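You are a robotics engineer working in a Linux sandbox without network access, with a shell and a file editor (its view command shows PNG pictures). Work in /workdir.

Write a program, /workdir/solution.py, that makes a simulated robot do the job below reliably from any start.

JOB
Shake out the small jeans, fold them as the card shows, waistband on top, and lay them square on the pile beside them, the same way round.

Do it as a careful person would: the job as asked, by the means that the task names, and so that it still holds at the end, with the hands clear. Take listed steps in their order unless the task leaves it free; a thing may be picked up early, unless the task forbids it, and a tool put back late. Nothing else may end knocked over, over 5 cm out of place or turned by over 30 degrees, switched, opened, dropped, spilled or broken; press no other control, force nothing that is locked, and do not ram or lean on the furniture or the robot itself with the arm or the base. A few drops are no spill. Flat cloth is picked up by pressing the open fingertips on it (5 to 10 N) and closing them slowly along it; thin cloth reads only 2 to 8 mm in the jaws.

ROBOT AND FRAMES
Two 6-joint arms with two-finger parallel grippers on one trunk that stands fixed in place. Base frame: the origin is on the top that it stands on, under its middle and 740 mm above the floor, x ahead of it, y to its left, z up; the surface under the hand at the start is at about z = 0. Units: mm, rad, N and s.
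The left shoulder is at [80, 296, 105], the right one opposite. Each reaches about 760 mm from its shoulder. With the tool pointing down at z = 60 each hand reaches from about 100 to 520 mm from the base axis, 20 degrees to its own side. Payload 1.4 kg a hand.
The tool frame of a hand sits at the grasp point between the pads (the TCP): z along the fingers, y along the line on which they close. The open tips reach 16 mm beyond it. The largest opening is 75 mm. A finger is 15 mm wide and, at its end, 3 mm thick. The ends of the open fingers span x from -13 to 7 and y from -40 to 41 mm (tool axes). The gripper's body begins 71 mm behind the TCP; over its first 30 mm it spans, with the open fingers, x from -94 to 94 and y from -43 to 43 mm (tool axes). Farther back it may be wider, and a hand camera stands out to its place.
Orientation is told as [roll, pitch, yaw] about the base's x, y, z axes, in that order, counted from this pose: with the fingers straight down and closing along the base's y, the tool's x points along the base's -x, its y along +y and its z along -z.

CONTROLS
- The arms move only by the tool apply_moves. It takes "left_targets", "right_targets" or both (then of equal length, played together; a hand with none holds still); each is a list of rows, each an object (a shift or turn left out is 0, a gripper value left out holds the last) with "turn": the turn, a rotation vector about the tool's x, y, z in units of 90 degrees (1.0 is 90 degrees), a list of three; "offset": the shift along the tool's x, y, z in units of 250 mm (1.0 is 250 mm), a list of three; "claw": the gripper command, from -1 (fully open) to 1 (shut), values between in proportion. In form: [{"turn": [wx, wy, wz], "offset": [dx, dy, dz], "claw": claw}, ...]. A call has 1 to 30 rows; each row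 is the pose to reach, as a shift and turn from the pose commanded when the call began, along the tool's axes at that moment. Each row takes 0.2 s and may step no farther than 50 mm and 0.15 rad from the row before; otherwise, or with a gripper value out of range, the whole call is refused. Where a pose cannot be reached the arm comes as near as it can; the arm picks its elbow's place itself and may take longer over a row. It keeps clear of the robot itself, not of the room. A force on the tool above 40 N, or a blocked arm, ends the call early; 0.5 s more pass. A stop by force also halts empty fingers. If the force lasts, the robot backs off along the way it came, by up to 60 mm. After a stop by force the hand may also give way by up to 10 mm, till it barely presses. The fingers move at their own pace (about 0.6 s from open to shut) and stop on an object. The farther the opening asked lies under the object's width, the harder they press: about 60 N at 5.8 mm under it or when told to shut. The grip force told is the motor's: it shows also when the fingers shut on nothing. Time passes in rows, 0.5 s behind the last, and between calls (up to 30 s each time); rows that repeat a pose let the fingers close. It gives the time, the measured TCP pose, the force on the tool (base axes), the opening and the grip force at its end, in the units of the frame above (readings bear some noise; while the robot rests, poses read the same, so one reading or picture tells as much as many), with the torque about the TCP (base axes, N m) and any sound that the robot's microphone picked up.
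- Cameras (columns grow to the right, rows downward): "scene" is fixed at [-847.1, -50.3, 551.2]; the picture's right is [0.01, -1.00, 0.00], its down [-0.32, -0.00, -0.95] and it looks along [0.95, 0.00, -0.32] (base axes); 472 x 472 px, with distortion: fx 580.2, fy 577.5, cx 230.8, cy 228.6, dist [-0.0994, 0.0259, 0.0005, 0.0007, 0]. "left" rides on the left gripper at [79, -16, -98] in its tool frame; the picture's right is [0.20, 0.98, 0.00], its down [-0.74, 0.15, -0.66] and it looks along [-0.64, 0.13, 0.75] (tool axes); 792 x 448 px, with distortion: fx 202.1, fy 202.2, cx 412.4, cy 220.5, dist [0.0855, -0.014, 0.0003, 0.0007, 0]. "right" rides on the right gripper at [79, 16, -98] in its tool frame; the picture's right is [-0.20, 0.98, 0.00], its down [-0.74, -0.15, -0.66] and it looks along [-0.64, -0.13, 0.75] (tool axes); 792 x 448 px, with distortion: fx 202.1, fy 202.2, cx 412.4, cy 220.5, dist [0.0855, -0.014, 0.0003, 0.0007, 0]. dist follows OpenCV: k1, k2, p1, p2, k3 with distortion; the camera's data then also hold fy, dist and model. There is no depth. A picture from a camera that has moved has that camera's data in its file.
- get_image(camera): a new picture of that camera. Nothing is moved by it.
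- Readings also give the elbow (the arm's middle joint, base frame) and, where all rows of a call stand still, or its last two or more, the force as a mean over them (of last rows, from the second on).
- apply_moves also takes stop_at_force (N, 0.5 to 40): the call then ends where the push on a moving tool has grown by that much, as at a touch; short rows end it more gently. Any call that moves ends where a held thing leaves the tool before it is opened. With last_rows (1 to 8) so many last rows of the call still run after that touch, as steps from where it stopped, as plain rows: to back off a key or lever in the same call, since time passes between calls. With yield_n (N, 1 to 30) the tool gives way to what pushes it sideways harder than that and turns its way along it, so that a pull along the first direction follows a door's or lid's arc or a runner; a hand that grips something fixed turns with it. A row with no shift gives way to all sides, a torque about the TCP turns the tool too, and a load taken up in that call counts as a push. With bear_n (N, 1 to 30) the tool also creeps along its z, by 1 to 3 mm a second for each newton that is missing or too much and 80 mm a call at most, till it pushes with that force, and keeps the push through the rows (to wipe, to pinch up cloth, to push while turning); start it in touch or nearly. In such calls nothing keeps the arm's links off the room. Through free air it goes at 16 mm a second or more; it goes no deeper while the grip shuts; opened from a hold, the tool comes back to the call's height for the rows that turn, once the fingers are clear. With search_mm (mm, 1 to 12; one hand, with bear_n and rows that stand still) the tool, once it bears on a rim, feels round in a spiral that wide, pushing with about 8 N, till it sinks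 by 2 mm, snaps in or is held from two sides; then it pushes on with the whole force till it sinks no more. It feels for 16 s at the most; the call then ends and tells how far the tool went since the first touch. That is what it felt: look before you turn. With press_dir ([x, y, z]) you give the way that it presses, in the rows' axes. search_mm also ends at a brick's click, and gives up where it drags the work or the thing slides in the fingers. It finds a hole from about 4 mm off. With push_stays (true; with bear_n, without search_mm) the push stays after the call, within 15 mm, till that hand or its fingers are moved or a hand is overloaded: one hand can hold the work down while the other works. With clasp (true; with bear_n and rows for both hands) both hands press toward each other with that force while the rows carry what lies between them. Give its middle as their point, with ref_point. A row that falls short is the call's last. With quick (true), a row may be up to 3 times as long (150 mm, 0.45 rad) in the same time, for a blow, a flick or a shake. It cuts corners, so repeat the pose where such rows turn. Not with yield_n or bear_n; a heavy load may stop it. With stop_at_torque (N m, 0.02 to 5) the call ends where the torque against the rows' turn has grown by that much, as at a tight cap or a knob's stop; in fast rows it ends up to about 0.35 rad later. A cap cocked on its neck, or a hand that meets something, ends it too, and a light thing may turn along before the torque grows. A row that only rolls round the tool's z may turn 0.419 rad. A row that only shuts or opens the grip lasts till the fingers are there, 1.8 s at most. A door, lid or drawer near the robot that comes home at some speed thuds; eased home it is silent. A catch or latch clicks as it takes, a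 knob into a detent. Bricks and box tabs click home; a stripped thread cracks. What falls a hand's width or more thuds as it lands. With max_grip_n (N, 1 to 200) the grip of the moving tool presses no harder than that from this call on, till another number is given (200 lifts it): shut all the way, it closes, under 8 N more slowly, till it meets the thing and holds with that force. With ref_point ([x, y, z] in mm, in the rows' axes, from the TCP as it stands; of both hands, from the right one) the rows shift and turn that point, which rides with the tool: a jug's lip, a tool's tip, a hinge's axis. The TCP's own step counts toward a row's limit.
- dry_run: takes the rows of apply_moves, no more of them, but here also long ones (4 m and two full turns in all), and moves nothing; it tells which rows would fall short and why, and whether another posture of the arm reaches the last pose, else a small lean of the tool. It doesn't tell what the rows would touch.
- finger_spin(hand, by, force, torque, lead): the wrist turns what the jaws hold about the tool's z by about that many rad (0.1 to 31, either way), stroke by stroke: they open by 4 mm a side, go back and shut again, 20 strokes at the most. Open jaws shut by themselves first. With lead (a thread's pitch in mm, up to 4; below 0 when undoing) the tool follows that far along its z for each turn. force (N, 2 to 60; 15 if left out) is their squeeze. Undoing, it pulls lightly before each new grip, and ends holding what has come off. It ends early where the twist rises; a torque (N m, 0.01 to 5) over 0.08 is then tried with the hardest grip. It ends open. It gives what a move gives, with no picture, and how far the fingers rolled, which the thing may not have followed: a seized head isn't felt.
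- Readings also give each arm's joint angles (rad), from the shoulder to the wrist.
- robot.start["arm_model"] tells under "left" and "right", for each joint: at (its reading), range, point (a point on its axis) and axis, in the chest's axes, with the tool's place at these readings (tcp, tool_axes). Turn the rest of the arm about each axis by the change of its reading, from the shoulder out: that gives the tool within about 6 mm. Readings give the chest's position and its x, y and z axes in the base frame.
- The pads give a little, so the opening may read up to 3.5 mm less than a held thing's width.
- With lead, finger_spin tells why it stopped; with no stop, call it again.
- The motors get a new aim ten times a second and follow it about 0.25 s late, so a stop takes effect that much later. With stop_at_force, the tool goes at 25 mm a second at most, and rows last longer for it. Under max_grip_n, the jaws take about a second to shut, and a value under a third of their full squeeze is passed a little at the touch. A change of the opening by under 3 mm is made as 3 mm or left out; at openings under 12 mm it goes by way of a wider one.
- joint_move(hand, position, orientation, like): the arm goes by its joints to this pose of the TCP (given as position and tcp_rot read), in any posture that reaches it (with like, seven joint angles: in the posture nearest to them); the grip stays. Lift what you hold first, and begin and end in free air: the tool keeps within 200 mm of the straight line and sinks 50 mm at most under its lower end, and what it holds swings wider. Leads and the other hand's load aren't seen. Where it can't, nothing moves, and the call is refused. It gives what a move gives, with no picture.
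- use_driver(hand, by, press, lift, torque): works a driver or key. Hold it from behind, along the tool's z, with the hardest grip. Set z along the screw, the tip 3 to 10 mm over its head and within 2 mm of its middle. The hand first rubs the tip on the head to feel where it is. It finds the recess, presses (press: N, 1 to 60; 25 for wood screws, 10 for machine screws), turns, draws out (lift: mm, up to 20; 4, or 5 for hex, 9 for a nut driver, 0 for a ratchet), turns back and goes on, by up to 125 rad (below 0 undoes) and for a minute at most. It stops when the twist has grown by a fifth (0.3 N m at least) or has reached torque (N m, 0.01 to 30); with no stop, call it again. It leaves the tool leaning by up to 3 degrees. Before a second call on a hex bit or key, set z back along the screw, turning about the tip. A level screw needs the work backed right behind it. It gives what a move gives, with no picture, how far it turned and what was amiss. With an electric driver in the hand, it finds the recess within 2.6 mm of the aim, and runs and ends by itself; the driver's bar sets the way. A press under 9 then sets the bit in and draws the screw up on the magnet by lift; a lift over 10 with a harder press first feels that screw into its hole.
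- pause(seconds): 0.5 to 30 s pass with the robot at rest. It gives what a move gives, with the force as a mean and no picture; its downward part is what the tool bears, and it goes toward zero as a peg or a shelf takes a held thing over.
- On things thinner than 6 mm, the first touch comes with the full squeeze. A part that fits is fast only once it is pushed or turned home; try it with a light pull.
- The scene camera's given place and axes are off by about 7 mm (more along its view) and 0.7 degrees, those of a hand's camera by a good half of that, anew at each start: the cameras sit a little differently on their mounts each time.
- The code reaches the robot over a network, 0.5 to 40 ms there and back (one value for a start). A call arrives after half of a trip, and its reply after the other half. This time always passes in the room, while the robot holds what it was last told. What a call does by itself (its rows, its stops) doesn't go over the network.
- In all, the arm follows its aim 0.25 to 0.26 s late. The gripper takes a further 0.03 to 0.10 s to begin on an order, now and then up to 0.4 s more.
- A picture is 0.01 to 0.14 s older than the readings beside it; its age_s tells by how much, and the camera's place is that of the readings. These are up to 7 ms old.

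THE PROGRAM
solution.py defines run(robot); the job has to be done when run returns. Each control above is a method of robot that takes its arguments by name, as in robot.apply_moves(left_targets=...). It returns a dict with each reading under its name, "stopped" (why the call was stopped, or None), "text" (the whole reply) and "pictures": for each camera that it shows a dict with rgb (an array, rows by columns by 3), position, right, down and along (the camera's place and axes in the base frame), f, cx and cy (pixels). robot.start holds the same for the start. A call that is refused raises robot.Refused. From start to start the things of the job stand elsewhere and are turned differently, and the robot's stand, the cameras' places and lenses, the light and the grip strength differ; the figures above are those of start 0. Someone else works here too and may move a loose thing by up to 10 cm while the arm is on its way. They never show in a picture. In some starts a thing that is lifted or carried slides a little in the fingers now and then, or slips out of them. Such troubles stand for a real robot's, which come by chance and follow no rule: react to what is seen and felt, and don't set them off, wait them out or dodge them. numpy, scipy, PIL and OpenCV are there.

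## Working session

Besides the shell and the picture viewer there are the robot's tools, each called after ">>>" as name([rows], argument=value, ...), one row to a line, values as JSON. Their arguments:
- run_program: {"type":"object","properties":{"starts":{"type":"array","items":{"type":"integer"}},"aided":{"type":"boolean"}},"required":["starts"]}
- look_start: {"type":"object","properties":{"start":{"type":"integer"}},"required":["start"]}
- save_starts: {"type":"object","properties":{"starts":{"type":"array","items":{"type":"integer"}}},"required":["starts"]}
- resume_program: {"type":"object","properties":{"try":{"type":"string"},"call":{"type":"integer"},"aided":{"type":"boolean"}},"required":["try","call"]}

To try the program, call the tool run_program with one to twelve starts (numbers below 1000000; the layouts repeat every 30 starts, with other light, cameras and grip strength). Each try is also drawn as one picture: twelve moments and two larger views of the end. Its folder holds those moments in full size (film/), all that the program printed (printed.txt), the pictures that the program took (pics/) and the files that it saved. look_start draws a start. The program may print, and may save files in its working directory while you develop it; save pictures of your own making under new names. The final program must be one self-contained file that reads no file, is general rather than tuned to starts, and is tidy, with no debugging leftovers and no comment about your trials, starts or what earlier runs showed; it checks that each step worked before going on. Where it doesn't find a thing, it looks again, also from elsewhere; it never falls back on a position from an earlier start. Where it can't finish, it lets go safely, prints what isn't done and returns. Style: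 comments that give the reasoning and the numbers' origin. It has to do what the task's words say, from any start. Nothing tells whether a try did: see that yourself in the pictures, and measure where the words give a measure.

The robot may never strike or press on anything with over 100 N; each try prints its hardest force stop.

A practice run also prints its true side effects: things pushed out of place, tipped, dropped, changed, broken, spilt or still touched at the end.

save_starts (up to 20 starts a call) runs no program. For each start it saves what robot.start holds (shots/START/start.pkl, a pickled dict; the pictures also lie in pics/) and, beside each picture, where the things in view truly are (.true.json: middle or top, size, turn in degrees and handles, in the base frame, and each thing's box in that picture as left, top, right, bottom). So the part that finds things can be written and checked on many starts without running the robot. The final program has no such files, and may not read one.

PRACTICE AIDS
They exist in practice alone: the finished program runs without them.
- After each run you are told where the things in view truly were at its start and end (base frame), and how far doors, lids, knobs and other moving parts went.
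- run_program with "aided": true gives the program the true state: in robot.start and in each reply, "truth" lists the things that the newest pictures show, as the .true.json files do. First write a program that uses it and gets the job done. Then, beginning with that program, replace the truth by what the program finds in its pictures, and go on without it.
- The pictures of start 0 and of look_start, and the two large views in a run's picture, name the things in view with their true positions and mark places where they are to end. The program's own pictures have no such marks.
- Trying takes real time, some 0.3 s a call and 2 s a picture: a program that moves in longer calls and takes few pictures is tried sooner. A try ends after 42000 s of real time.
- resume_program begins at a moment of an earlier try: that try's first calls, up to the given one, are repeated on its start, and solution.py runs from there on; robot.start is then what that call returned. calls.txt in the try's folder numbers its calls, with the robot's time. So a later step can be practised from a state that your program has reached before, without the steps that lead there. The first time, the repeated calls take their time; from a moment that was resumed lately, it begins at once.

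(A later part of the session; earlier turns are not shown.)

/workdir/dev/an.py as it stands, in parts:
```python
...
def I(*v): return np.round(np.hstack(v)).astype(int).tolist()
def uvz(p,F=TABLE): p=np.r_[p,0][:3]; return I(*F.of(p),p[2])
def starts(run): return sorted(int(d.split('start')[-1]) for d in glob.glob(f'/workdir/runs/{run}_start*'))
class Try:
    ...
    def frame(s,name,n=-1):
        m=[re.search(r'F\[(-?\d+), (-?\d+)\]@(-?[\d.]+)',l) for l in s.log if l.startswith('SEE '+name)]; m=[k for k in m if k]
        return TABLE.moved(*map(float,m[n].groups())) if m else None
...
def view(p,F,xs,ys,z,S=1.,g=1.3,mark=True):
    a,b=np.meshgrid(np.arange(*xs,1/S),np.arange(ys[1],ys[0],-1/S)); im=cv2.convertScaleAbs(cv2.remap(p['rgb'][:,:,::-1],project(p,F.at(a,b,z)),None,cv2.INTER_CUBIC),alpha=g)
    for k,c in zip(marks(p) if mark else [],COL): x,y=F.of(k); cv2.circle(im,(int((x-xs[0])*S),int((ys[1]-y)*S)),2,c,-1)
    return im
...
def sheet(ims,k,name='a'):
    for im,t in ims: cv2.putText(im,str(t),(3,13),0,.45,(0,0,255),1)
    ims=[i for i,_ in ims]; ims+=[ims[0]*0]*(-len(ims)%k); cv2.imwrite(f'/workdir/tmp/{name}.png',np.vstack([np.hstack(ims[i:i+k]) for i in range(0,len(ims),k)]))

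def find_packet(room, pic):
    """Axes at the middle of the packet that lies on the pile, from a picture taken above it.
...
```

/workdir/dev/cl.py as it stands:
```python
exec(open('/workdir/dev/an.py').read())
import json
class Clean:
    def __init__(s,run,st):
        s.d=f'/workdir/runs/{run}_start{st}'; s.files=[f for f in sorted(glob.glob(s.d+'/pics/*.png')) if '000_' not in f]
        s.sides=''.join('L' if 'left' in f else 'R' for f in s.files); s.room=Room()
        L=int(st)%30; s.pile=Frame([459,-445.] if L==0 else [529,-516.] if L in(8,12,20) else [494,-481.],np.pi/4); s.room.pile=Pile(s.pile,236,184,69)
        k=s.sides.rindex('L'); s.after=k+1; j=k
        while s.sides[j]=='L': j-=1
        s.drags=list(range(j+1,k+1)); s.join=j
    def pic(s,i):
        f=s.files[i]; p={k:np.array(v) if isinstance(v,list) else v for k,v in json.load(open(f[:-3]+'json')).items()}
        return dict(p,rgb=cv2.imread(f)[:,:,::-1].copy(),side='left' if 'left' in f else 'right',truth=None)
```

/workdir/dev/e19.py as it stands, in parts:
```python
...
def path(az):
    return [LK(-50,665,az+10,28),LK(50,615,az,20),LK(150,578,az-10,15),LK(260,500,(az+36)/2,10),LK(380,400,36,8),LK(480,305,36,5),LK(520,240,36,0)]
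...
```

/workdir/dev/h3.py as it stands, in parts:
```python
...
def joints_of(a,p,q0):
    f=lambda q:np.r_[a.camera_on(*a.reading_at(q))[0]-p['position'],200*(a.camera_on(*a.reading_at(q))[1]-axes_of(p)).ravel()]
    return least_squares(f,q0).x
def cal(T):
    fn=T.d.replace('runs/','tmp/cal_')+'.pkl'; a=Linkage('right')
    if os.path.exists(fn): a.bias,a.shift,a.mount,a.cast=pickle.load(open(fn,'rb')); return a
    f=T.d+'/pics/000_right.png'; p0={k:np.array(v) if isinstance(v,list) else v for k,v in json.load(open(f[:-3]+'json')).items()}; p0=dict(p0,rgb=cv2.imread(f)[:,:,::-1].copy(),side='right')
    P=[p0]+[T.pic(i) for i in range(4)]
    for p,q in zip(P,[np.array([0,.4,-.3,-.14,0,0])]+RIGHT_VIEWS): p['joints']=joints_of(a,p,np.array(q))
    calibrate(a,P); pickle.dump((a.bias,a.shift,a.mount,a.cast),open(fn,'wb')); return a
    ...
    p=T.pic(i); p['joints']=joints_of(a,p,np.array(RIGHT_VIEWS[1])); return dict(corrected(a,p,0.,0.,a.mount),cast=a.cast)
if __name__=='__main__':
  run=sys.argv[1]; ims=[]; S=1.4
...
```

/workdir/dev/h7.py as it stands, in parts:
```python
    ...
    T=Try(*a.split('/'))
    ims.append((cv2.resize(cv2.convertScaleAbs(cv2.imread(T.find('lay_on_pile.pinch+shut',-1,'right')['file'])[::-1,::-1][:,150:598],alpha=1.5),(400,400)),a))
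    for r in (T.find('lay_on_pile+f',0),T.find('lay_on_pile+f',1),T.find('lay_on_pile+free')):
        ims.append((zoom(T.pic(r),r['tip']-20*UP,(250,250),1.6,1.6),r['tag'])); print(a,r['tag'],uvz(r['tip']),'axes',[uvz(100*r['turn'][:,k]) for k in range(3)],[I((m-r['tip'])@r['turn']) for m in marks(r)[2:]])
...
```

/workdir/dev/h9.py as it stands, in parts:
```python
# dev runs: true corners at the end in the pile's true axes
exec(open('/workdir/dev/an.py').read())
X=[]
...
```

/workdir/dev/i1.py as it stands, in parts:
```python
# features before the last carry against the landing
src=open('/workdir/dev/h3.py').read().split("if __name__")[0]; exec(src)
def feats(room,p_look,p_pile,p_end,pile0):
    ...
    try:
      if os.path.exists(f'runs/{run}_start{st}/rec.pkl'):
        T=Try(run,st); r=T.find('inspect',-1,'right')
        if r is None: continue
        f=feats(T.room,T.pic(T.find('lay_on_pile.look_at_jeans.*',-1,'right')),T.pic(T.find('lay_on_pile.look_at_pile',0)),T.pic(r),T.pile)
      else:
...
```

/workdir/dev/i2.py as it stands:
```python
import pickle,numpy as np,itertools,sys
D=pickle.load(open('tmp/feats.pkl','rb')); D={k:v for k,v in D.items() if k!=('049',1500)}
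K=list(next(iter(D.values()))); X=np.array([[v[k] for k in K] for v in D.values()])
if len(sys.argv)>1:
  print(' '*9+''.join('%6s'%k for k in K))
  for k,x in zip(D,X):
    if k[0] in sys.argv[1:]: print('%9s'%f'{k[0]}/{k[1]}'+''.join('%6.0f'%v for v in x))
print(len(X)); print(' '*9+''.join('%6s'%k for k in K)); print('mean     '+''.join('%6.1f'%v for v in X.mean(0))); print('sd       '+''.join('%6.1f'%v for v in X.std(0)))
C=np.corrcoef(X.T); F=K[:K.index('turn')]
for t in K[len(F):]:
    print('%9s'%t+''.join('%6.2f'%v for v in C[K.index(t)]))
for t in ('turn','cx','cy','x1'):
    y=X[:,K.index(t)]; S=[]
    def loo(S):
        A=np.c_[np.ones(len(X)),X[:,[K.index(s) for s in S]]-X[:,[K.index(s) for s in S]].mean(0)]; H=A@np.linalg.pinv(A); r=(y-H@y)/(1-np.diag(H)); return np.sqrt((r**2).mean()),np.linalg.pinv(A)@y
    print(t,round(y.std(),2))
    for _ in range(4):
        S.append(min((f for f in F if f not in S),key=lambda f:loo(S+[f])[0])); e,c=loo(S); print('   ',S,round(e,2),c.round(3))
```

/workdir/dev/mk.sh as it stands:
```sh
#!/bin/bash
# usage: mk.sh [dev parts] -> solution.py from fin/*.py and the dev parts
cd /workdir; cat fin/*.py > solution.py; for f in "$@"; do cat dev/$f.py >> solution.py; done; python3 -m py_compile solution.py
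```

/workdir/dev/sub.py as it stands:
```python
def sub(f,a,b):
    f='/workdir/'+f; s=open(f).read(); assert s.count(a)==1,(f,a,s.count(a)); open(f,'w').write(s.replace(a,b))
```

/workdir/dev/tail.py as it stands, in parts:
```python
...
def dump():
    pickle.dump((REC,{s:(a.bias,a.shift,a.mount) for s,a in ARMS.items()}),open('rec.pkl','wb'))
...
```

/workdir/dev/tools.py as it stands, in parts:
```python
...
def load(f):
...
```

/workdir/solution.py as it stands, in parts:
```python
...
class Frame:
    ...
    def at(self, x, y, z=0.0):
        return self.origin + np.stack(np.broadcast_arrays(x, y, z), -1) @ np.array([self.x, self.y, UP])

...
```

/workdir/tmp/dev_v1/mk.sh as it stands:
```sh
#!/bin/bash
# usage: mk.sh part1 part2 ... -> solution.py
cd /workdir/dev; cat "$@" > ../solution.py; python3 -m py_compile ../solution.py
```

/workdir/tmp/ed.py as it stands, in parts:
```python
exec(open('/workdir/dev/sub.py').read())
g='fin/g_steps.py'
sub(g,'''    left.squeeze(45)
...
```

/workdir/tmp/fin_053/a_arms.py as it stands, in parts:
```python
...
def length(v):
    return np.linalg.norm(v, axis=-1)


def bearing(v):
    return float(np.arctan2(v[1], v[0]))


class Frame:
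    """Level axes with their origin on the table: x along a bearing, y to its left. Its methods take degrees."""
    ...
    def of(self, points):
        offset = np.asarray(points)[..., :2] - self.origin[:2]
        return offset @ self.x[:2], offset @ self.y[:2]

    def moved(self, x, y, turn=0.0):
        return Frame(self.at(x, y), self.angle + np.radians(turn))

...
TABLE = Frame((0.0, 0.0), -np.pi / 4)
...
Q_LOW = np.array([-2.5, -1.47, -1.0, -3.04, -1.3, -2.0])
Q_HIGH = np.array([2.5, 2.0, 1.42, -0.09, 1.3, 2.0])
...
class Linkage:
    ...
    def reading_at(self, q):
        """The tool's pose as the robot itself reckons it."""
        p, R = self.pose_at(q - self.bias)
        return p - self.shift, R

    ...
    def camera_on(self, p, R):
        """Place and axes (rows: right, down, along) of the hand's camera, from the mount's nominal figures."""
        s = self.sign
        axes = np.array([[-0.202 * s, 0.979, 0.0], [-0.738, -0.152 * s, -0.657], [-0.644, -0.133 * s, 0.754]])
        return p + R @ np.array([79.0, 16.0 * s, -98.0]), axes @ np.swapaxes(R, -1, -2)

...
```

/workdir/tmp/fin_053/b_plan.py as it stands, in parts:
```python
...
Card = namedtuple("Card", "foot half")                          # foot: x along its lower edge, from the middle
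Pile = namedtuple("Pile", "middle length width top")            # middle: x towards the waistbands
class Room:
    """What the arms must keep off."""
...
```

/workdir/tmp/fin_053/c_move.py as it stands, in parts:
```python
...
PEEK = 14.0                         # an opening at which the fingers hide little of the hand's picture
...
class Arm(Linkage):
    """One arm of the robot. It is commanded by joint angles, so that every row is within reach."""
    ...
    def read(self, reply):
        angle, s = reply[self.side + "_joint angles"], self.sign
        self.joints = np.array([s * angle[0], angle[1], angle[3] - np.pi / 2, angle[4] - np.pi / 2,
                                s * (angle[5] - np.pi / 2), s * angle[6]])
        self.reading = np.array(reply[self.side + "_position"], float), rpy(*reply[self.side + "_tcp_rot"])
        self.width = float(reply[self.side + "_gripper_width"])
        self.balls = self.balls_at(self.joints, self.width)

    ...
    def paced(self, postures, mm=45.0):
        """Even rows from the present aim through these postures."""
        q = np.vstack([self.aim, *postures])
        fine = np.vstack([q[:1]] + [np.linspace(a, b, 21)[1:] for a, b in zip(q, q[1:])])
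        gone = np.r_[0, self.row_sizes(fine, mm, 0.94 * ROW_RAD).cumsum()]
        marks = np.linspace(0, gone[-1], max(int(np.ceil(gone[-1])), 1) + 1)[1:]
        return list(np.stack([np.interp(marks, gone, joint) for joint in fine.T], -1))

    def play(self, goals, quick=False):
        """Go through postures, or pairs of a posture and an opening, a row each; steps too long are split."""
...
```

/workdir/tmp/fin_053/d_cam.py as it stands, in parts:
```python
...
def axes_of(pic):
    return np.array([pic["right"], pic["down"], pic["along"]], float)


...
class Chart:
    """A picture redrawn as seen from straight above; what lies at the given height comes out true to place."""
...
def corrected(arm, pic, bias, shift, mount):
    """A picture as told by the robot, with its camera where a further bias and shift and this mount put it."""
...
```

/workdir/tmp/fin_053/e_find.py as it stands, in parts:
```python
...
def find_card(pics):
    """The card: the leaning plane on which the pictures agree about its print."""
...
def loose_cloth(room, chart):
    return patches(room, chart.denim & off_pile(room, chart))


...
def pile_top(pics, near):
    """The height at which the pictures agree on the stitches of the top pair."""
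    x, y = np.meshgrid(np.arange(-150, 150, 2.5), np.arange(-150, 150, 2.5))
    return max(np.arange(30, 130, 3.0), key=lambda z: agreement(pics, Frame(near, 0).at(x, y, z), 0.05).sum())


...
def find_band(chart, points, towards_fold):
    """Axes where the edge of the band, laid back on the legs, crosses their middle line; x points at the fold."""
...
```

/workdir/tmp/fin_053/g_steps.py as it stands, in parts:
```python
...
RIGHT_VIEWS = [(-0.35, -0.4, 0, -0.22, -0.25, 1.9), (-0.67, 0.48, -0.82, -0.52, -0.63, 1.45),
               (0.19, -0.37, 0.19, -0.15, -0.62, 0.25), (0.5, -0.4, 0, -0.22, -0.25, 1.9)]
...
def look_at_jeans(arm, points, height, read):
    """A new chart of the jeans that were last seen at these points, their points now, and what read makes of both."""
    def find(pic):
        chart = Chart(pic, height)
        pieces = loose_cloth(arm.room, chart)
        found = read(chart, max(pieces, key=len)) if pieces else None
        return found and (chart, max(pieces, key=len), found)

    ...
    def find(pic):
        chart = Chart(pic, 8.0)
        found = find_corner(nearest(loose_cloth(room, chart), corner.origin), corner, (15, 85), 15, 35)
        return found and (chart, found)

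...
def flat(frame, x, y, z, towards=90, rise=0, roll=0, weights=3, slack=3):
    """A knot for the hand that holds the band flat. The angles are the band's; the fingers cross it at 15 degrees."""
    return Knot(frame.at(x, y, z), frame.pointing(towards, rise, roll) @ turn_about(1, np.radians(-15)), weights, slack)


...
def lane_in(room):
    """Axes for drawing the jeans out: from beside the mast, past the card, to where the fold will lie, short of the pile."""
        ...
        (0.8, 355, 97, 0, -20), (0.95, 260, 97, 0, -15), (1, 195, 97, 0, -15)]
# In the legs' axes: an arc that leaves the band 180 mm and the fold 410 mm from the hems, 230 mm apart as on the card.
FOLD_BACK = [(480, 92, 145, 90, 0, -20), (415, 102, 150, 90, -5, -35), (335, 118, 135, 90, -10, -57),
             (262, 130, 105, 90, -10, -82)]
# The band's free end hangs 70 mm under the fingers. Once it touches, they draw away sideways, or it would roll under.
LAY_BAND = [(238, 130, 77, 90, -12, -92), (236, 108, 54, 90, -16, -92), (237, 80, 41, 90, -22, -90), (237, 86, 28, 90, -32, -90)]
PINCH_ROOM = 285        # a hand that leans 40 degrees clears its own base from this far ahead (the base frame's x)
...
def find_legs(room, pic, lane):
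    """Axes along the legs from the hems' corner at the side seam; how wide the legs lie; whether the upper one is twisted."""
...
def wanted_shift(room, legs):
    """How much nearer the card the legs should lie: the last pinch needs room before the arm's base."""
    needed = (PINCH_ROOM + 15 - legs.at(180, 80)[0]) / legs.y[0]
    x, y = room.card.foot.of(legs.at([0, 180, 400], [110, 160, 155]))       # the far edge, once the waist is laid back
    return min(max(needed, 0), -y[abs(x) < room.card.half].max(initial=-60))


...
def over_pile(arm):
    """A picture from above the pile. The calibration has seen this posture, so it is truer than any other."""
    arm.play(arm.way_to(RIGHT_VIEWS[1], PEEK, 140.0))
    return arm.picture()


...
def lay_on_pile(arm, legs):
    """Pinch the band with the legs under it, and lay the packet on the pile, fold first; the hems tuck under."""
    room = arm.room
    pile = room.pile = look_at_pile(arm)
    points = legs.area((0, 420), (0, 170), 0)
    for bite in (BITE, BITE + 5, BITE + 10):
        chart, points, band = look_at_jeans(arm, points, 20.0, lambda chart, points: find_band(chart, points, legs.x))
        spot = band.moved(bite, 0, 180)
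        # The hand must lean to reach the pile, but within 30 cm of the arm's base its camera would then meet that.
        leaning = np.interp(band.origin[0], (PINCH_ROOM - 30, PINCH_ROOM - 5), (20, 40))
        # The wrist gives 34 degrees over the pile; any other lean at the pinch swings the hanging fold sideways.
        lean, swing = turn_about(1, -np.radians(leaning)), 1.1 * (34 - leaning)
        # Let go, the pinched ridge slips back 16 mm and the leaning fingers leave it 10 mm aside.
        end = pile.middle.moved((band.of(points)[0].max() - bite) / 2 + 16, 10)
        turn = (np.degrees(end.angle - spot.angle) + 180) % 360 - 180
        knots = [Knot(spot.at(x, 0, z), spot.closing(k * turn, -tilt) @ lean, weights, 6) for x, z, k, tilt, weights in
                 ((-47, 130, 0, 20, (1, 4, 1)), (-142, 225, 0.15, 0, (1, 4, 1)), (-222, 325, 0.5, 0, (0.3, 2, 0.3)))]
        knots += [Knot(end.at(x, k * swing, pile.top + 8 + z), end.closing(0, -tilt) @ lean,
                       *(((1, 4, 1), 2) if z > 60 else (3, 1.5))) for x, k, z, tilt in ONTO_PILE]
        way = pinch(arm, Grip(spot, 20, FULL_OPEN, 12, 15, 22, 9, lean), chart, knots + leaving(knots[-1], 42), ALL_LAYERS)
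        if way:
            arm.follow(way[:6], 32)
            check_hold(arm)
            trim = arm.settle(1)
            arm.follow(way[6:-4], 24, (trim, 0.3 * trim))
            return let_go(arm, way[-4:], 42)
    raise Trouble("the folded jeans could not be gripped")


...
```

```bash
cd /workdir; cat > dev/i3.py <<'E'
# the calibrated picture before the last pinch, cached; sheet with the found band edge
src=open('/workdir/dev/h3.py').read().split("if __name__")[0]; exec(src)
def look(run,st):
    fn=f'/workdir/tmp/look_{run}_{st}.pkl'
    if os.path.exists(f'runs/{run}_start{st}/rec.pkl'):
        T=Try(run,st); r=T.find('lay_on_pile.look_at_jeans.*',0,'right'); return T.room,r and T.pic(r)
    T=Clean(run,st); T.room.card=Card(TABLE.moved(380,270),230.)
    if not os.path.exists(fn):
        a=cal(T); p=T.pic(-3); rng=np.random.default_rng(0)
        for k in range(30):
            q=joints_of(a,p,rng.uniform([-.5,-1,-.8,-1.4,-1,-1.9],[1.2,.6,.8,-.2,1,1.9])); err=length(a.camera_on(*a.reading_at(q))[0]-p['position'])+200*abs(a.camera_on(*a.reading_at(q))[1]-axes_of(p)).max()
            if err<3 and (q>Q_LOW-.1).all() and (q<Q_HIGH+.1).all(): break
        p['joints']=q; pickle.dump(dict(corrected(a,p,0.,0.,a.mount),cast=a.cast),open(fn,'wb'))
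    return T.room,pickle.load(open(fn,'rb'))
if __name__=='__main__':
  ims=[]; S=1.0
  for run in sys.argv[1:]:
    for st in starts(run):
        room,p=look(run,st); ch=Chart(p,20.); pts=max(loose_cloth(room,ch),key=len); b=find_band(ch,pts,TABLE.x); x,y=b.of(pts)
        print(st,I(x.min(),x.max(),np.ptp(x)),'eye',I(*b.of(p['position']),p['position'][2]))
        im=view(p,b,(-220,250),(-110,110),20,S); cv2.line(im,(220,80),(220,140),(0,0,255),1); cv2.circle(im,(258,110),2,(0,255,0),-1); ims.append((im,st))
  sheet(ims,4)
E
python3 dev/i3.py 053 054
```

```text
2244 [-167, 239, 406] eye [51, -72, 436]
2275 [-180, 230, 409] eye [-67, -46, 379]
2306 [-184, 226, 410] eye [-121, -2, 395]
2337 [-175, 240, 414] eye [-78, -41, 343]
2368 [-176, 230, 406] eye [-136, 26, 418]
2399 [-140, 245, 386] eye [-81, -150, 302]
2430 [-181, 219, 401] eye [-9, -35, 458]
2461 [-186, 224, 409] eye [-46, -21, 450]
2492 [-175, 227, 402] eye [-83, -51, 408]
2523 [-178, 230, 408] eye [-23, -56, 427]
2554 [-178, 232, 410] eye [-87, -38, 418]
2585 [-192, 223, 415] eye [-104, -22, 393]
2616 [-194, 225, 418] eye [-74, -4, 423]
2647 [-222, 202, 424] eye [-37, -101, 371]
2678 [-189, 218, 407] eye [-98, -23, 414]
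2709 [-179, 228, 407] eye [24, -68, 450]
2740 [-167, 240, 407] eye [228, 20, 264]
2771 [-194, 217, 411] eye [-95, -50, 376]
2802 [-180, 225, 405] eye [-103, -62, 402]
2833 [-189, 220, 409] eye [-71, -56, 467]
2864 [-170, 246, 417] eye [-8, -14, 454]
2895 [-184, 218, 402] eye [-27, -103, 416]
2926 [-182, 238, 420] eye [-132, -17, 346]
2957 [-192, 223, 415] eye [-71, -93, 346]
```

View /workdir/tmp/a.png

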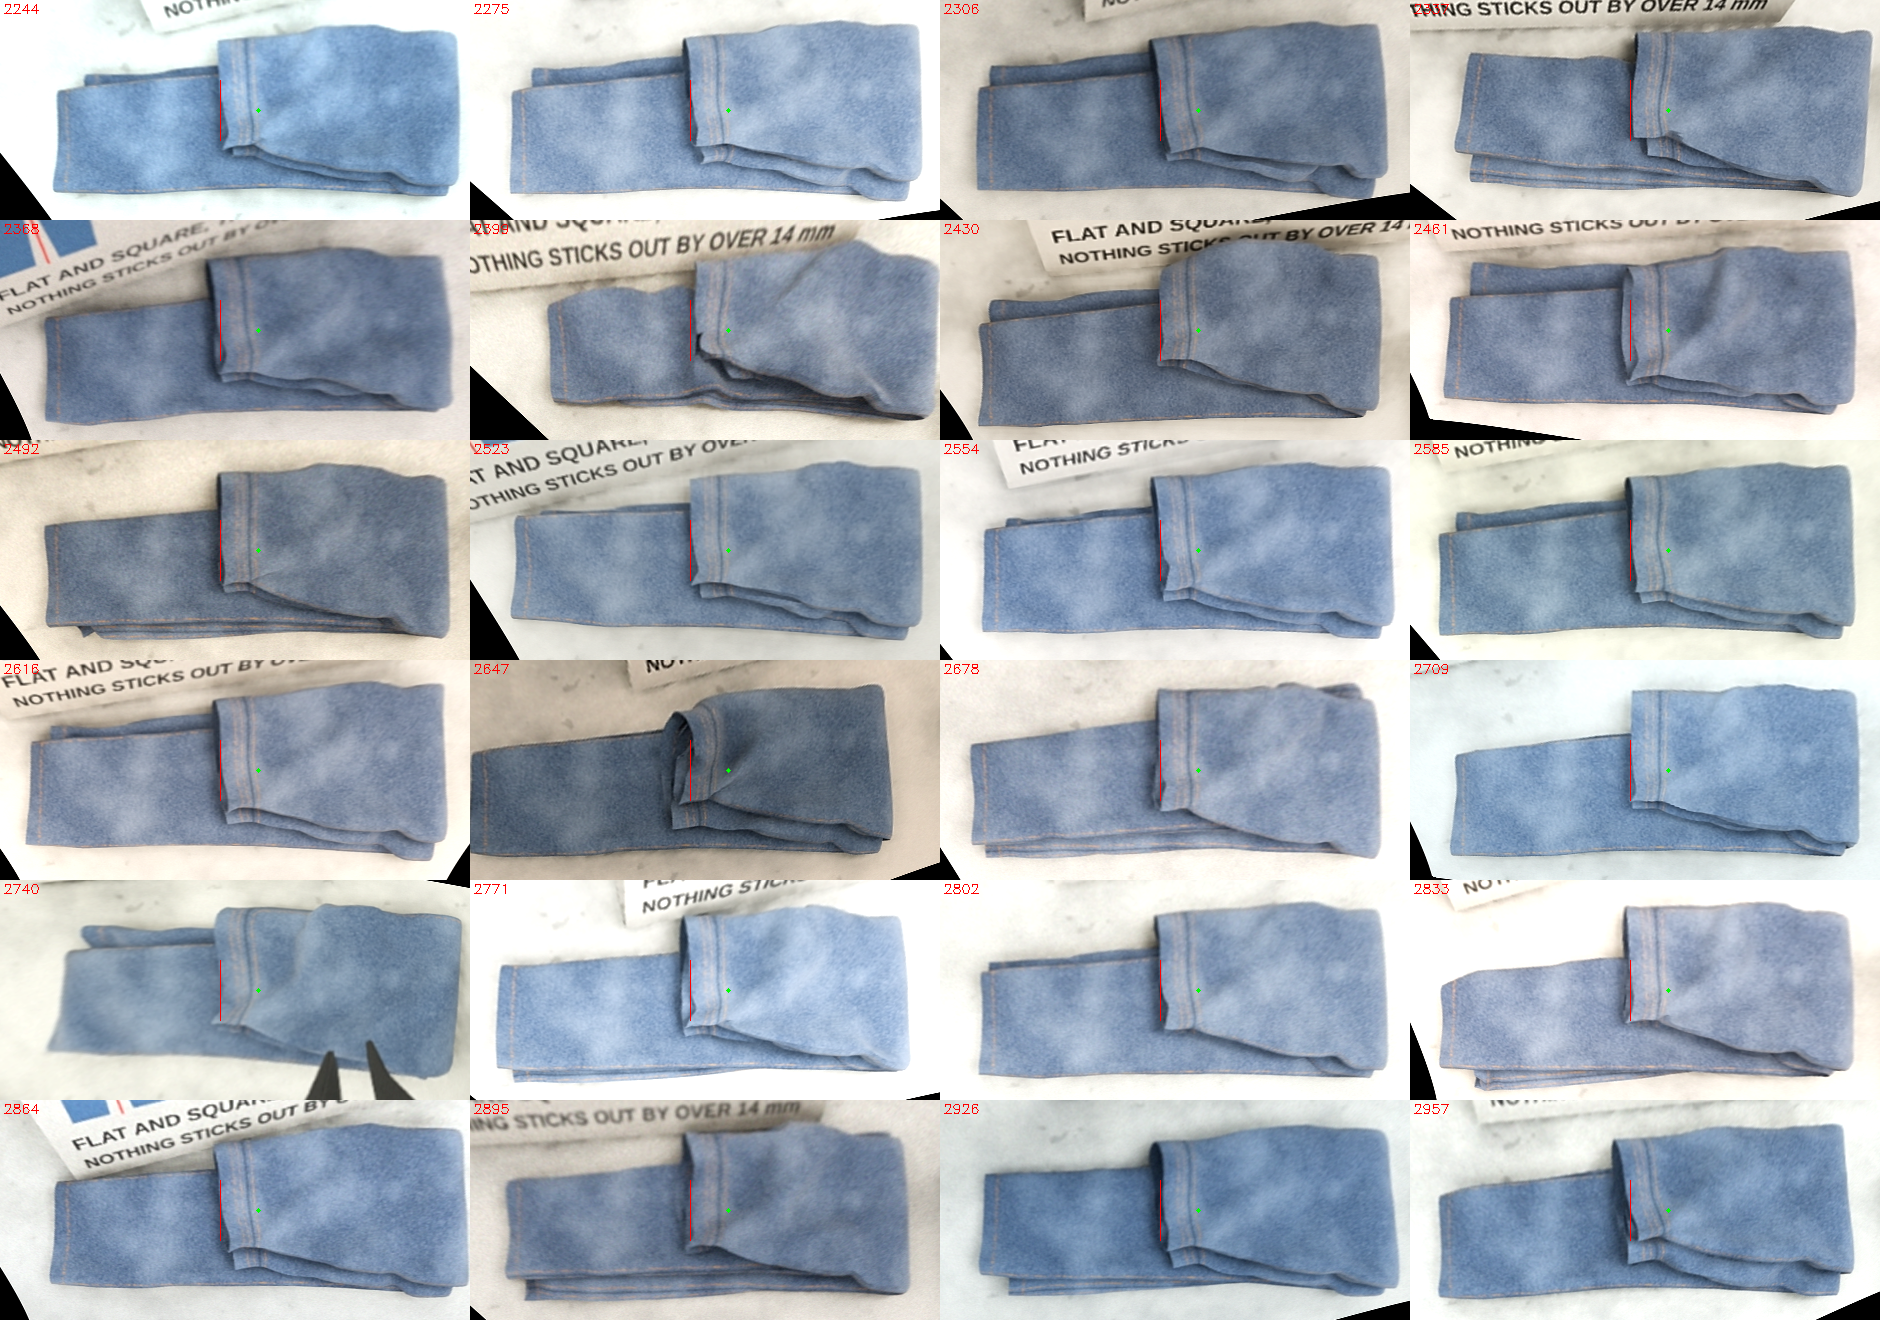

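```bash
cd /workdir; cat dev/res.py | cut -c1-260; echo ----; cat dev/x20.py; echo ----; cat dev/tail.py; echo ----; cat dev/x19.py; grep -n "get_image" runs/054_start2833/calls.txt | tail -5; grep -n "arm.follow(way\[:[0-9]\], 32)" runs/04[0-7]_start*/solution.py | awk -F'[_:]' '{print $1,$NF}' | uniq
```

```text
def resumed(robot,run,st,opening=0.,err=(0,0,0)):
    rec,cal=pickle.load(open(f'/workdir/runs/{run}_start{st}/rec.pkl','rb')); spy=Spy(robot); spy.start=dict(robot.start,pictures={s:dict([r for r in rec if r['side']==s][0],rgb=np.zeros((448,792,3),np.uint8)) for s in('left','right')})
    room=Room(); L,R=Arm(spy,room,'left'),Arm(spy,room,'right'); L.other,R.other=R,L
    for a in(L,R): a.bias,a.shift,a.mount=cal[a.side]; a.read(robot.start)
    lines=open(f'/workdir/runs/{run}_start{st}/log.txt').read().split('\n')
    fr=lambda name:[TABLE.moved(*map(float,m.groups())) for m in [re.search(r'F\[(-?\d+), (-?\d+)\]@(-?[\d.]+)',l) for l in lines if l.startswith('SEE '+name)] if m]
    room.card=Card(fr('find_card')[0],230.); room.pile=Pile(fr('find_pile')[0],240,186,69)
    L.opening=PEEK; R.opening=opening; R.aim=R.shifted(R.joints,-TABLE.at(*err)); R.sent=R.reading_at(R.aim)
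    return L,R,fr
----
WIDE=False
def run(robot):
    L,arm,fr=resumed(robot,'049',1500,0.,(0,-6,4))
    k=Knot(arm.here.tip,arm.room.pile.middle.closing(0,-60)@turn_about(1,-np.radians(40)),3,1.5)
    if WIDE:
        k=k._replace(tip=k.tip+5*UP-16*k.turn[:,1]); way=arm.plan([k]+backing_off(k))
        arm.play([(arm.shifted(arm.aim, 5 * UP), 42)] * 2 + [(way[-4][-1], FULL_OPEN)] * 3)
    else:
        way=arm.plan(backing_off(k)); arm.play([(arm.shifted(arm.aim, 5 * UP), 42)] * 2)
    snap('open','right','left'); arm.play(arm.paced(way[-3:],25)); snap('free','right','left'); over_pile(arm); dump()
----


# ================================================================== development only
import os, sys, time, pickle, traceback
T0=time.time(); LOG=open('log.txt','w'); REC=[]; ARMS={}; STATE={'t':0,'cpu':time.process_time()}
START=int(os.getcwd().split('start')[-1].split('_')[0]); N=START//30%12
def log(*a): print(*a,file=LOG,flush=True)
STEPS='survey peel take_corner spread fold_over join_corners halve hoist grip_flat draw_out fold_waist_back lay_on_pile smooth_down slide inspect after_run give_up run'.split()
def where():
    f=sys._getframe(1); names=[]
    while f:
        names.append(f.f_code.co_name); f=f.f_back
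    k=min(names.index(s) for s in STEPS if s in names)
    sub=[n for n in names[:k] if n in('shake','stroke','let_go','touch_down','pinch','look_at_jeans','look_at_pile','sighted','look_for')]
    return names[k]+('.'+sub[-1 if 'look' in sub[0] else 0] if sub else '')
def I(*v): return np.round(np.hstack(v)).astype(int).tolist()
def uvz(p,F=TABLE): p=np.r_[p,0][:3]; return I(*F.of(p),p[2])
def show(v):
    if isinstance(v,Frame): return 'F%s@%.0f'%(uvz(v.origin)[:2],np.degrees(v.angle-TABLE.angle))
    if isinstance(v,np.ndarray): return str(uvz(v)) if v.shape==(3,) else 'pts%d'%(len(v)*4)
    if isinstance(v,tuple): return '('+' '.join(map(show,v))+')'
    return '%.3g'%v if isinstance(v,(float,int,np.number)) else str(v) if v is None else type(v).__name__
def dump():
    pickle.dump((REC,{s:(a.bias,a.shift,a.mount) for s,a in ARMS.items()}),open('rec.pkl','wb'))
class Spy:
    def __init__(s,robot): s.r=robot; s.start=robot.start; s.Refused=robot.Refused
    def apply_moves(s,**k):
        cpu=time.process_time()-STATE['cpu']; r=s.r.apply_moves(**k); STATE.update(last=r,cpu=time.process_time(),used=cpu); return r
    def get_image(s,camera,extra=''):
        r=s.r.get_image(camera=camera); T=r.get('truth') or []; t=([t for t in T if t['name']=='small jeans'] or [None])[0]; R=ARMS['right']; tag=where()+extra
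        REC.append(dict(r['pictures'][camera],rgb=None,side=camera,joints=ARMS[camera].joints if camera in ARMS else None,tag=tag,truth=t,pile=[k for k in T if k['name'].startswith('folded')],tip=R.tip,width=R.width,turn=R.pose_at(R.joints)[1]))
        log('PIC',len(REC)-1,tag,camera,'tip',uvz(R.tip),'w',R.width,*([[uvz(k) for k in t['own_corners']+[t['neck']]],'top',t['top_z']] if t else [])); dump()
        return r
def snap(extra,*cams):
    for c in cams or ('left',): ARMS['right'].robot.get_image(c,'+'+extra)
def wrap(owner,name,after):
    f=owner[name] if isinstance(owner,dict) else getattr(owner,name)
    def g(*a,**k):
        r=f(*a,**k); v=after(r,*a,**k); return r if v is None else v[0]
    owner.__setitem__(name,g) if isinstance(owner,dict) else setattr(owner,name,g)
G=globals()
wrap(Arm,'__init__',lambda r,a,*_:ARMS.__setitem__(a.side,a))
_send=Arm.send
def send(a,rows,quick):
    try: return _send(a,rows,quick)
    finally:
        L=STATE['last']; log('  move',where(),a.side[0],len(rows),'t',L['t'],'cpu %.1f'%STATE['used'],'wall',round(time.time()-T0),'tip',uvz(a.tip),'err',I(np.array(uvz(a.tip))-uvz(a.tip_at(rows[-1,:6]))),'F',I(L[a.side+'_force']),'w',a.width,L['stopped'] or '',*[l for l in L['text'].split('\n') if 'reach' in l or 'sound' in l or 'heard' in l])
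Arm.send=send
def planned(way,arm,knots,start=None):
    q=np.array([l[-1] for l in way]); R=arm.pose_at(q)[1]
    log('  plan',where(),'gap',I(arm.room.clearance(arm,np.vstack(way),12.).min()),'tip',I(length(arm.tip_at(q)-[k.tip for k in knots])),'turn',['/'.join(map(str,I(np.degrees(np.arccos(np.clip((r*k.turn).sum(0),-1,1)))))) for r,k in zip(R,knots)])
wrap(G,'plan',planned)
for n in 'find_card find_pile pile_top heap_axes find_corner opening_angle changed free_corner find_legs lane_in outermost find_band'.split()+G.get('MORE',[]):
    if n in G: wrap(G,n,lambda r,*a,n=n,**k:log('SEE',n,show(r)))
wrap(G,'calibrate',lambda r,a,*_:log('CAL',a.side,r is not None,np.degrees(a.bias).round(1),a.shift.round(1)))
wrap(G,'stroke',lambda r,a,q,w,f:(log('HELD',where(),a.width),snap('shut','right'))[2:] or None)
wrap(G,'shake',lambda r,a:snap('hang','left','scene'))
wrap(Arm,'follow',lambda r,a,*_,**k:snap('f') if a.side=='right' else None)
wrap(G,'let_go',lambda r,*a:snap('free'))
_run=run
def run(robot):
    try:
        _run(Spy(robot))
        if 'after_run' in G: after_run()
    except Exception:
        log(traceback.format_exc()); print('crash',traceback.format_exc().split('\n')[-2])
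    dump()
----


wrap(Arm,'squeeze',lambda r,a,w:(log('SQ',a.side,w,a.width),snap('sq','left','right') if a.side=='right' else None)[3:] or None)
def after_run(): log('END',REC[-1]['truth'])
_inspect=inspect
def inspect(a):
    try: _inspect(a)
    except Trouble as t: print(t)
wrap(G,'side_seam',lambda r,room,pic,g,*h:log('OFF' if h else 'SEAM',show(r),I(g.of(r.origin))))
86:86 157.5 s get_image
93:93 173.4 s get_image
95:95 176.4 s get_image
97:97 181.3 s get_image
115:115 222.5 s get_image
runs/040 6], 32)
runs/041 6], 32)
runs/042 6], 32)
runs/043 6], 32)
runs/044 6], 32)
runs/045 6], 32)
runs/046 6], 32)
runs/047 6], 32)
```

```bash
cd /workdir; cat > dev/i4.py <<'E'
# state for resuming a clean run at the picture over the pile
src=open('/workdir/dev/h3.py').read().split("if __name__")[0]; exec(src)
run=sys.argv[1]
for st in sys.argv[2:]:
    T=Clean(run,st); a=cal(T); P=[]
    for i,q in enumerate(RIGHT_VIEWS):
        p=T.pic(i); p['joints']=joints_of(a,p,np.array(q)); P.append(dict(corrected(a,p,0.,0.,a.mount),cast=a.cast))
    card=T.room.card=find_card(P); lane,_=lane_in(T.room); legs=find_legs(T.room,T.pic(T.drags[-1]),lane)[0]
    calls=[l.split()[0] for l in open(T.d+'/calls.txt') if 'get_image' in l]
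    f=lambda F:(F.origin,F.angle)
    pickle.dump(dict(cal=(a.bias,a.shift,a.mount,a.cast),card=f(card.foot),legs=f(legs),pile=f(T.pile),top=pile_top(P[:1]+P[2:],T.pile.origin),lens={k:v for k,v in P[0].items()}),open(f'tmp/res_{st}.pkl','wb'))
    print(st,'call',calls[T.after],uvz(card.foot.origin),uvz(legs.origin))
E
python3 dev/i4.py 054 2833 2616 2926 2740
cat > dev/x21.py <<'E'


PAUSE=0
def tr(tag):
    t=[t for t in STATE['last'].get('truth') or [] if t['name']=='small jeans']; P=STATE['pile']; a=ARMS['right']
    if t: t=t[0]; print(tag,'t',STATE['last']['t'],'tip',uvz(a.tip,P),'w',a.width,'mid',uvz(t['centre'],P),'own',[uvz(k,P) for k in t['own_corners']+[t['neck']]],'cor',[uvz(k,P) for k in t['corners']] if tag=='end' else '')
def run(robot):
    D=pickle.load(open(f'/workdir/tmp/res_{START}.pkl','rb')); spy=Spy(robot); spy.start=dict(robot.start,pictures={s:D['lens'] for s in('left','right')})
    room=Room(); L,R=Arm(spy,room,'left'),Arm(spy,room,'right'); L.other,R.other=R,L
    R.bias,R.shift,R.mount,R.cast=D['cal']; R.read(robot.start); STATE['pile']=Frame(*D['pile'])
    room.card=Card(Frame(*D['card']),230.); room.pile=Pile(Frame(*D['pile']),240,186,D['top'])
    L.opening=R.opening=PEEK; R.aim=np.array(RIGHT_VIEWS[1]); R.sent=R.reading_at(R.aim)
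    def follow(self,legs,mm=45.,trim=(0.,0.)):
        if PAUSE and len(legs)==6 and mm==32:
            follow(self,legs[:4],mm); self.play([self.aim]*PAUSE); tr('rest'); return follow(self,legs[4:],mm)
        q=np.vstack(legs); self.play(self.paced([q+np.linspace(trim[0]+np.zeros(6),trim[1],len(q)+1)[1:]],mm)); tr('f')
    Arm.follow=follow
    lay_on_pile(R,Frame(*D['legs'])); p=over_pile(R); tr('end')
    F=find_packet(room,p); print('packet',I(*room.pile.middle.of(F.origin)),'turn %.1f'%np.degrees(F.angle-room.pile.middle.angle)); dump()
E
sed -n '/^def find_packet/,$p' dev/an.py >> dev/x21.py; dev/mk.sh tail x21
```

```text
Traceback (most recent call last):
  File "/workdir/dev/i4.py", line 8, in <module>
    card=T.room.card=find_card(P); lane,_=lane_in(T.room); legs=find_legs(T.room,T.pic(T.drags[-1]),lane)[0]
                                          ~~~~~~~^^^^^^^^
  File "<string>", line 306, in lane_in
AttributeError: 'NoneType' object has no attribute 'foot'
```

```bash
cd /workdir; python3 - <<'E'
s=open('dev/i4.py').read()
s=s.replace("card=T.room.card=find_card(P);","c={'2833':(489,-9,-38),'2616':(449,6,-49),'2926':(549,-51,-50),'2740':(477,41,-43)}[st]; card=T.room.card=Card(Frame(c,np.radians(c[2])).moved(0,-85),230.);")
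open('dev/i4.py','w').write(s)
E
python3 dev/i4.py 054 2833 2616 2926 2740
```

```text
2833 call 93 [362, 255, 0] [109, 58, 0]
2616 call 102 [307, 237, 0] [128, 68, 0]
2926 call 91 [417, 267, 0] [111, 39, 0]
2740 call 104 [311, 281, 0] [134, 49, 0]
```

>>> resume_program(try="054_start2833", call=93, aided=true)

```text
start 2833: the program ran to its end; ended at 219 s after 29 calls; force stops 0; side effects: none; picture: runs/055_start2833/film.png
truly, at the start (base frame, mm): small jeans middle [258.0, -160.0, 19.0], its own corners (two of the hem, then the upper outer ends) [[134.0, -423.0, 10.0], [331.0, -225.0, 5.0], [319.0, -225.0, 8.0], [268.0, -118.0, 2.0]], the middle of its top edge [352.0, -135.0, 3.0], 39% lying open; folded small jeans middle [494.0, -481.0, 64.0], turned -45.0 degrees; folded small jeans middle [484.0, -484.0, 39.0], turned -44.0 degrees; folded small jeans middle [495.0, -481.0, 13.0], turned -46.0 degrees; jeans folding card middle [489.0, -9.0, 133.0], turned -38.0 degrees
truly, at the end (base frame, mm): small jeans middle [501.0, -477.0, 96.0], its own corners (two of the hem, then the upper outer ends) [[433.0, -481.0, 79.0], [428.0, -487.0, 84.0], [566.0, -375.0, 124.0], [565.0, -394.0, 108.0]], the middle of its top edge [628.0, -442.0, 85.0], 22% lying open; folded small jeans middle [494.0, -481.0, 64.0], turned -45.0 degrees; folded small jeans middle [484.0, -484.0, 39.0], turned -44.0 degrees; folded small jeans middle [495.0, -481.0, 13.0], turned -46.0 degrees; jeans folding card middle [489.0, -9.0, 133.0], turned -38.0 degrees
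f t 207.1 tip [-96, 7, 306] w 10.1 mid [-108, 6, 214] own [[-64, 44, 138], [-88, 50, 145], [-83, 34, 329], [-87, 16, 316], [-40, -59, 301]] cor 
f t 211.4 tip [96, 3, 110] w 9.8 mid [8, -2, 95] own [[-42, 42, 79], [-51, 42, 84], [120, 30, 120], [109, 13, 112], [124, -64, 85]] cor 
f t 214.8 tip [146, 54, 210] w 74.9 mid [8, -2, 96] own [[-43, 43, 79], [-51, 42, 84], [126, 24, 124], [112, 11, 108], [122, -67, 85]] cor 
end t 219.2 tip [15, -37, 349] w 14.5 mid [8, -2, 96] own [[-43, 43, 79], [-51, 42, 84], [126, 24, 124], [112, 11, 108], [122, -67, 85]] cor [[104, 66, 94], [-111, 71, 96], [-111, -77, 92], [126, -71, 101]]
packet [11, 0] turn 4.0
```

```bash
cd /workdir; grep "HELD\|find_band" runs/055_start2833/log.txt; cat > dev/i5.py <<'E'
exec(open('/workdir/dev/an.py').read())
D=pickle.load(open('tmp/feats.pkl','rb')); X=[]
for (run,st),f in D.items():
    if not os.path.exists(f'runs/{run}_start{st}/rec.pkl') or (run,st)==('049',1500): continue
    T=Try(run,st); h=T.find('lay_on_pile+f',0,'left'); d=T.find('lay_on_pile+f',1,'left'); s=T.find('lay_on_pile.pinch+shut',-1); P=T.pile; t=h['truth']; b=T.frame('find_band')
    if not t: continue
    lean=lambda r:np.degrees(np.arcsin(r['turn'][2,0]))
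    yaw=lambda r,F:(np.degrees(bearing(r['turn'][:,1])-F.angle)+90)%180-90
    c=np.array(t['corners']); o=np.array(t['own_corners'])
    X.append([f['turn'],f['cx'],f['cy'],P.of(np.array(t['centre']))[1],P.of(np.array(t['centre']))[1]-P.of(h['tip'])[1],P.of(h['tip'])[1],P.of(o[:2].mean(0))[1],P.of(np.array(t['neck']))[0]-P.of(o[2])[0],t['neck'][2]-o[2,2],lean(s),lean(h),yaw(s,b),yaw(h,P),h['width'],P.of(d['tip'])[1],P.of(d['tip'])[0],t['centre'][2],P.of(np.array(t['centre']))[0]])
K='turn cx cy midy mid-tip tipy hemy bandyaw bandroll leanP leanH yawP yawH w endy endx midz midx'.split(); X=np.array(X)
print(len(X)); print(''.join('%9s'%k for k in K))
for r in [X.mean(0),X.std(0),*np.corrcoef(X.T)[[0,1,2,4]]]: print(''.join('%9.2f'%v for v in r))
E
python3 dev/i5.py
python3 - <<'E'
s=open('/workdir/dev/x21.py').read()
a=s.index("        if PAUSE and"); b=s.index("        q=np.vstack")
s=s[:a]+s[b:]
s=s.replace("; tr('f')\n","; tr('f')\n        if PAUSE and len(legs)==6 and mm==32:\n            for n in (1,2,3,2): self.play([self.aim]*n); tr('rest')\n").replace('PAUSE=0','PAUSE=1')
open('/workdir/dev/x21.py','w').write(s)
E
dev/mk.sh tail x21
```

```text
SEE find_band F[317, 110]@350
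HELD lay_on_pile.pinch 8.8
SEE find_band F[317, 99]@355
HELD lay_on_pile.pinch 11.0
47
     turn       cx       cy     midy  mid-tip     tipy     hemy  bandyaw bandroll    leanP    leanH     yawP     yawH        w     endy     endx     midz     midx
     0.91     2.76     1.58    61.80    -0.96    62.77   102.27    41.06   -14.02   -38.71   -40.09     1.38    17.85    10.51    41.13    96.48   189.89   -57.02
     2.76     5.55     5.59    96.33     5.96    93.91   109.21    29.29     9.57     1.57     1.77     0.44    27.17     0.93    61.93    21.40    39.90    81.29
     1.00    -0.02    -0.81    -0.14    -0.50    -0.12    -0.13     0.00     0.32    -0.03    -0.18     0.20    -0.13    -0.08    -0.12    -0.05     0.08    -0.14
    -0.02     1.00    -0.07     0.09     0.23     0.07     0.10     0.02     0.00    -0.16    -0.21     0.06     0.10     0.37     0.08     0.06    -0.03     0.12
    -0.81    -0.07     1.00    -0.05     0.43    -0.08    -0.05    -0.15    -0.03    -0.03    -0.01    -0.23    -0.09     0.05    -0.07     0.15     0.13    -0.08
    -0.50     0.23     0.43     0.43     1.00     0.38     0.45     0.31    -0.38    -0.21     0.40    -0.23     0.34     0.26     0.39    -0.41    -0.37     0.32
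```

>>> resume_program(try="054_start2833", call=93, aided=true)

```text
start 2833: the program ran to its end; ended at 208 s after 22 calls; force stops 0; side effects: none; picture: runs/056_start2833/film.png
truly, at the start (base frame, mm): small jeans middle [258.0, -160.0, 19.0], its own corners (two of the hem, then the upper outer ends) [[134.0, -423.0, 10.0], [331.0, -225.0, 5.0], [319.0, -225.0, 8.0], [268.0, -118.0, 2.0]], the middle of its top edge [352.0, -135.0, 3.0], 39% lying open; folded small jeans middle [494.0, -481.0, 64.0], turned -45.0 degrees; folded small jeans middle [484.0, -484.0, 39.0], turned -44.0 degrees; folded small jeans middle [495.0, -481.0, 13.0], turned -46.0 degrees; jeans folding card middle [489.0, -9.0, 133.0], turned -38.0 degrees
truly, at the end (base frame, mm): small jeans middle [502.0, -478.0, 95.0], its own corners (two of the hem, then the upper outer ends) [[434.0, -503.0, 78.0], [428.0, -497.0, 84.0], [558.0, -368.0, 121.0], [559.0, -386.0, 106.0]], the middle of its top edge [635.0, -438.0, 91.0], 22% lying open; folded small jeans middle [494.0, -481.0, 64.0], turned -45.0 degrees; folded small jeans middle [484.0, -484.0, 39.0], turned -44.0 degrees; folded small jeans middle [495.0, -481.0, 13.0], turned -46.0 degrees; jeans folding card middle [489.0, -9.0, 133.0], turned -38.0 degrees
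f t 192.1 tip [-99, 8, 304] w 10.8 mid [-110, 6, 211] own [[-69, 33, 118], [-91, 43, 137], [-83, 41, 328], [-88, 25, 314], [-52, -55, 314]] cor 
rest t 192.8 tip [-99, 8, 304] w 10.8 mid [-107, 8, 210] own [[-65, 40, 119], [-88, 47, 138], [-83, 41, 328], [-88, 25, 314], [-49, -50, 312]] cor 
rest t 193.7 tip [-99, 8, 304] w 10.8 mid [-103, 8, 210] own [[-57, 39, 120], [-81, 48, 138], [-83, 41, 328], [-88, 25, 314], [-49, -51, 314]] cor 
rest t 194.9 tip [-99, 8, 304] w 10.8 mid [-104, 8, 210] own [[-59, 37, 120], [-82, 47, 138], [-83, 41, 328], [-88, 25, 314], [-51, -52, 314]] cor 
rest t 195.8 tip [-99, 8, 304] w 10.8 mid [-105, 8, 210] own [[-62, 37, 119], [-86, 46, 138], [-83, 41, 328], [-88, 25, 314], [-50, -52, 313]] cor 
f t 200.1 tip [97, 4, 107] w 10.8 mid [8, -3, 94] own [[-58, 27, 78], [-57, 35, 84], [124, 39, 116], [111, 22, 108], [132, -62, 91]] cor 
f t 203.4 tip [146, 56, 209] w 74.8 mid [8, -4, 95] own [[-58, 27, 78], [-58, 35, 84], [125, 35, 121], [113, 21, 106], [130, -69, 91]] cor 
end t 207.6 tip [15, -36, 349] w 14.0 mid [8, -4, 95] own [[-58, 27, 78], [-58, 35, 84], [125, 35, 121], [113, 21, 106], [130, -69, 91]] cor [[96, 74, 85], [-116, 61, 93], [-101, -90, 98], [130, -69, 91]]
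packet [12, -5] turn 5.7
```

```bash
cd /workdir; python3 - <<'E'
exec(open('dev/sub.py').read())
f='fin/g_steps.py'
sub(f,"""# In the legs' axes: an arc that leaves the band 180 mm and the fold 410 mm from the hems, 230 mm apart as on the card.
FOLD_BACK = [(480, 92, 145, 90, 0, -20), (415, 102, 150, 90, -5, -35), (335, 118, 135, 90, -10, -57),
             (262, 130, 105, 90, -10, -82)]""","""# In the legs' axes: an arc that leaves the band 190 mm and the fold 415 mm from the hems. That is a little short of
# the card's 230 mm between them, as the fold spreads when it is patted flat.
FOLD_BACK = [(484, 92, 145, 90, 0, -20), (421, 102, 150, 90, -5, -35), (343, 118, 135, 90, -10, -57),
             (272, 130, 105, 90, -10, -82)]""")
sub(f,"[(238, 130, 77, 90, -12, -92), (236, 108, 54, 90, -16, -92), (237, 80, 41, 90, -22, -90), (237, 86, 28, 90, -32, -90)]",
      "[(248, 130, 77, 90, -12, -92), (246, 108, 54, 90, -16, -92), (247, 80, 41, 90, -22, -90), (247, 86, 28, 90, -32, -90)]")
sub(f,"legs.at(180, 80)","legs.at(190, 80)")
sub(f,"legs.at([0, 180, 400], [110, 160, 155])","legs.at([0, 190, 405], [110, 160, 155])")
sub(f,"""        # Let go, the pinched ridge slips back 16 mm and the leaning fingers leave it 10 mm aside.
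        end = pile.middle.moved((band.of(points)[0].max() - bite) / 2 + 16, 10)""",
"""        # Let go, the pinched ridge slips back 15 mm, and the leaning fingers leave it 8 mm aside and a degree askew.
        end = pile.middle.moved((band.of(points)[0].max() - bite) / 2 + 15, 8, -1)""")
E
dev/mk.sh; diff solution.py tmp/clean_053.py | grep -c '^<'; grep -c "development only" solution.py; cp solution.py tmp/clean_057.py
```

```text
9
0
```

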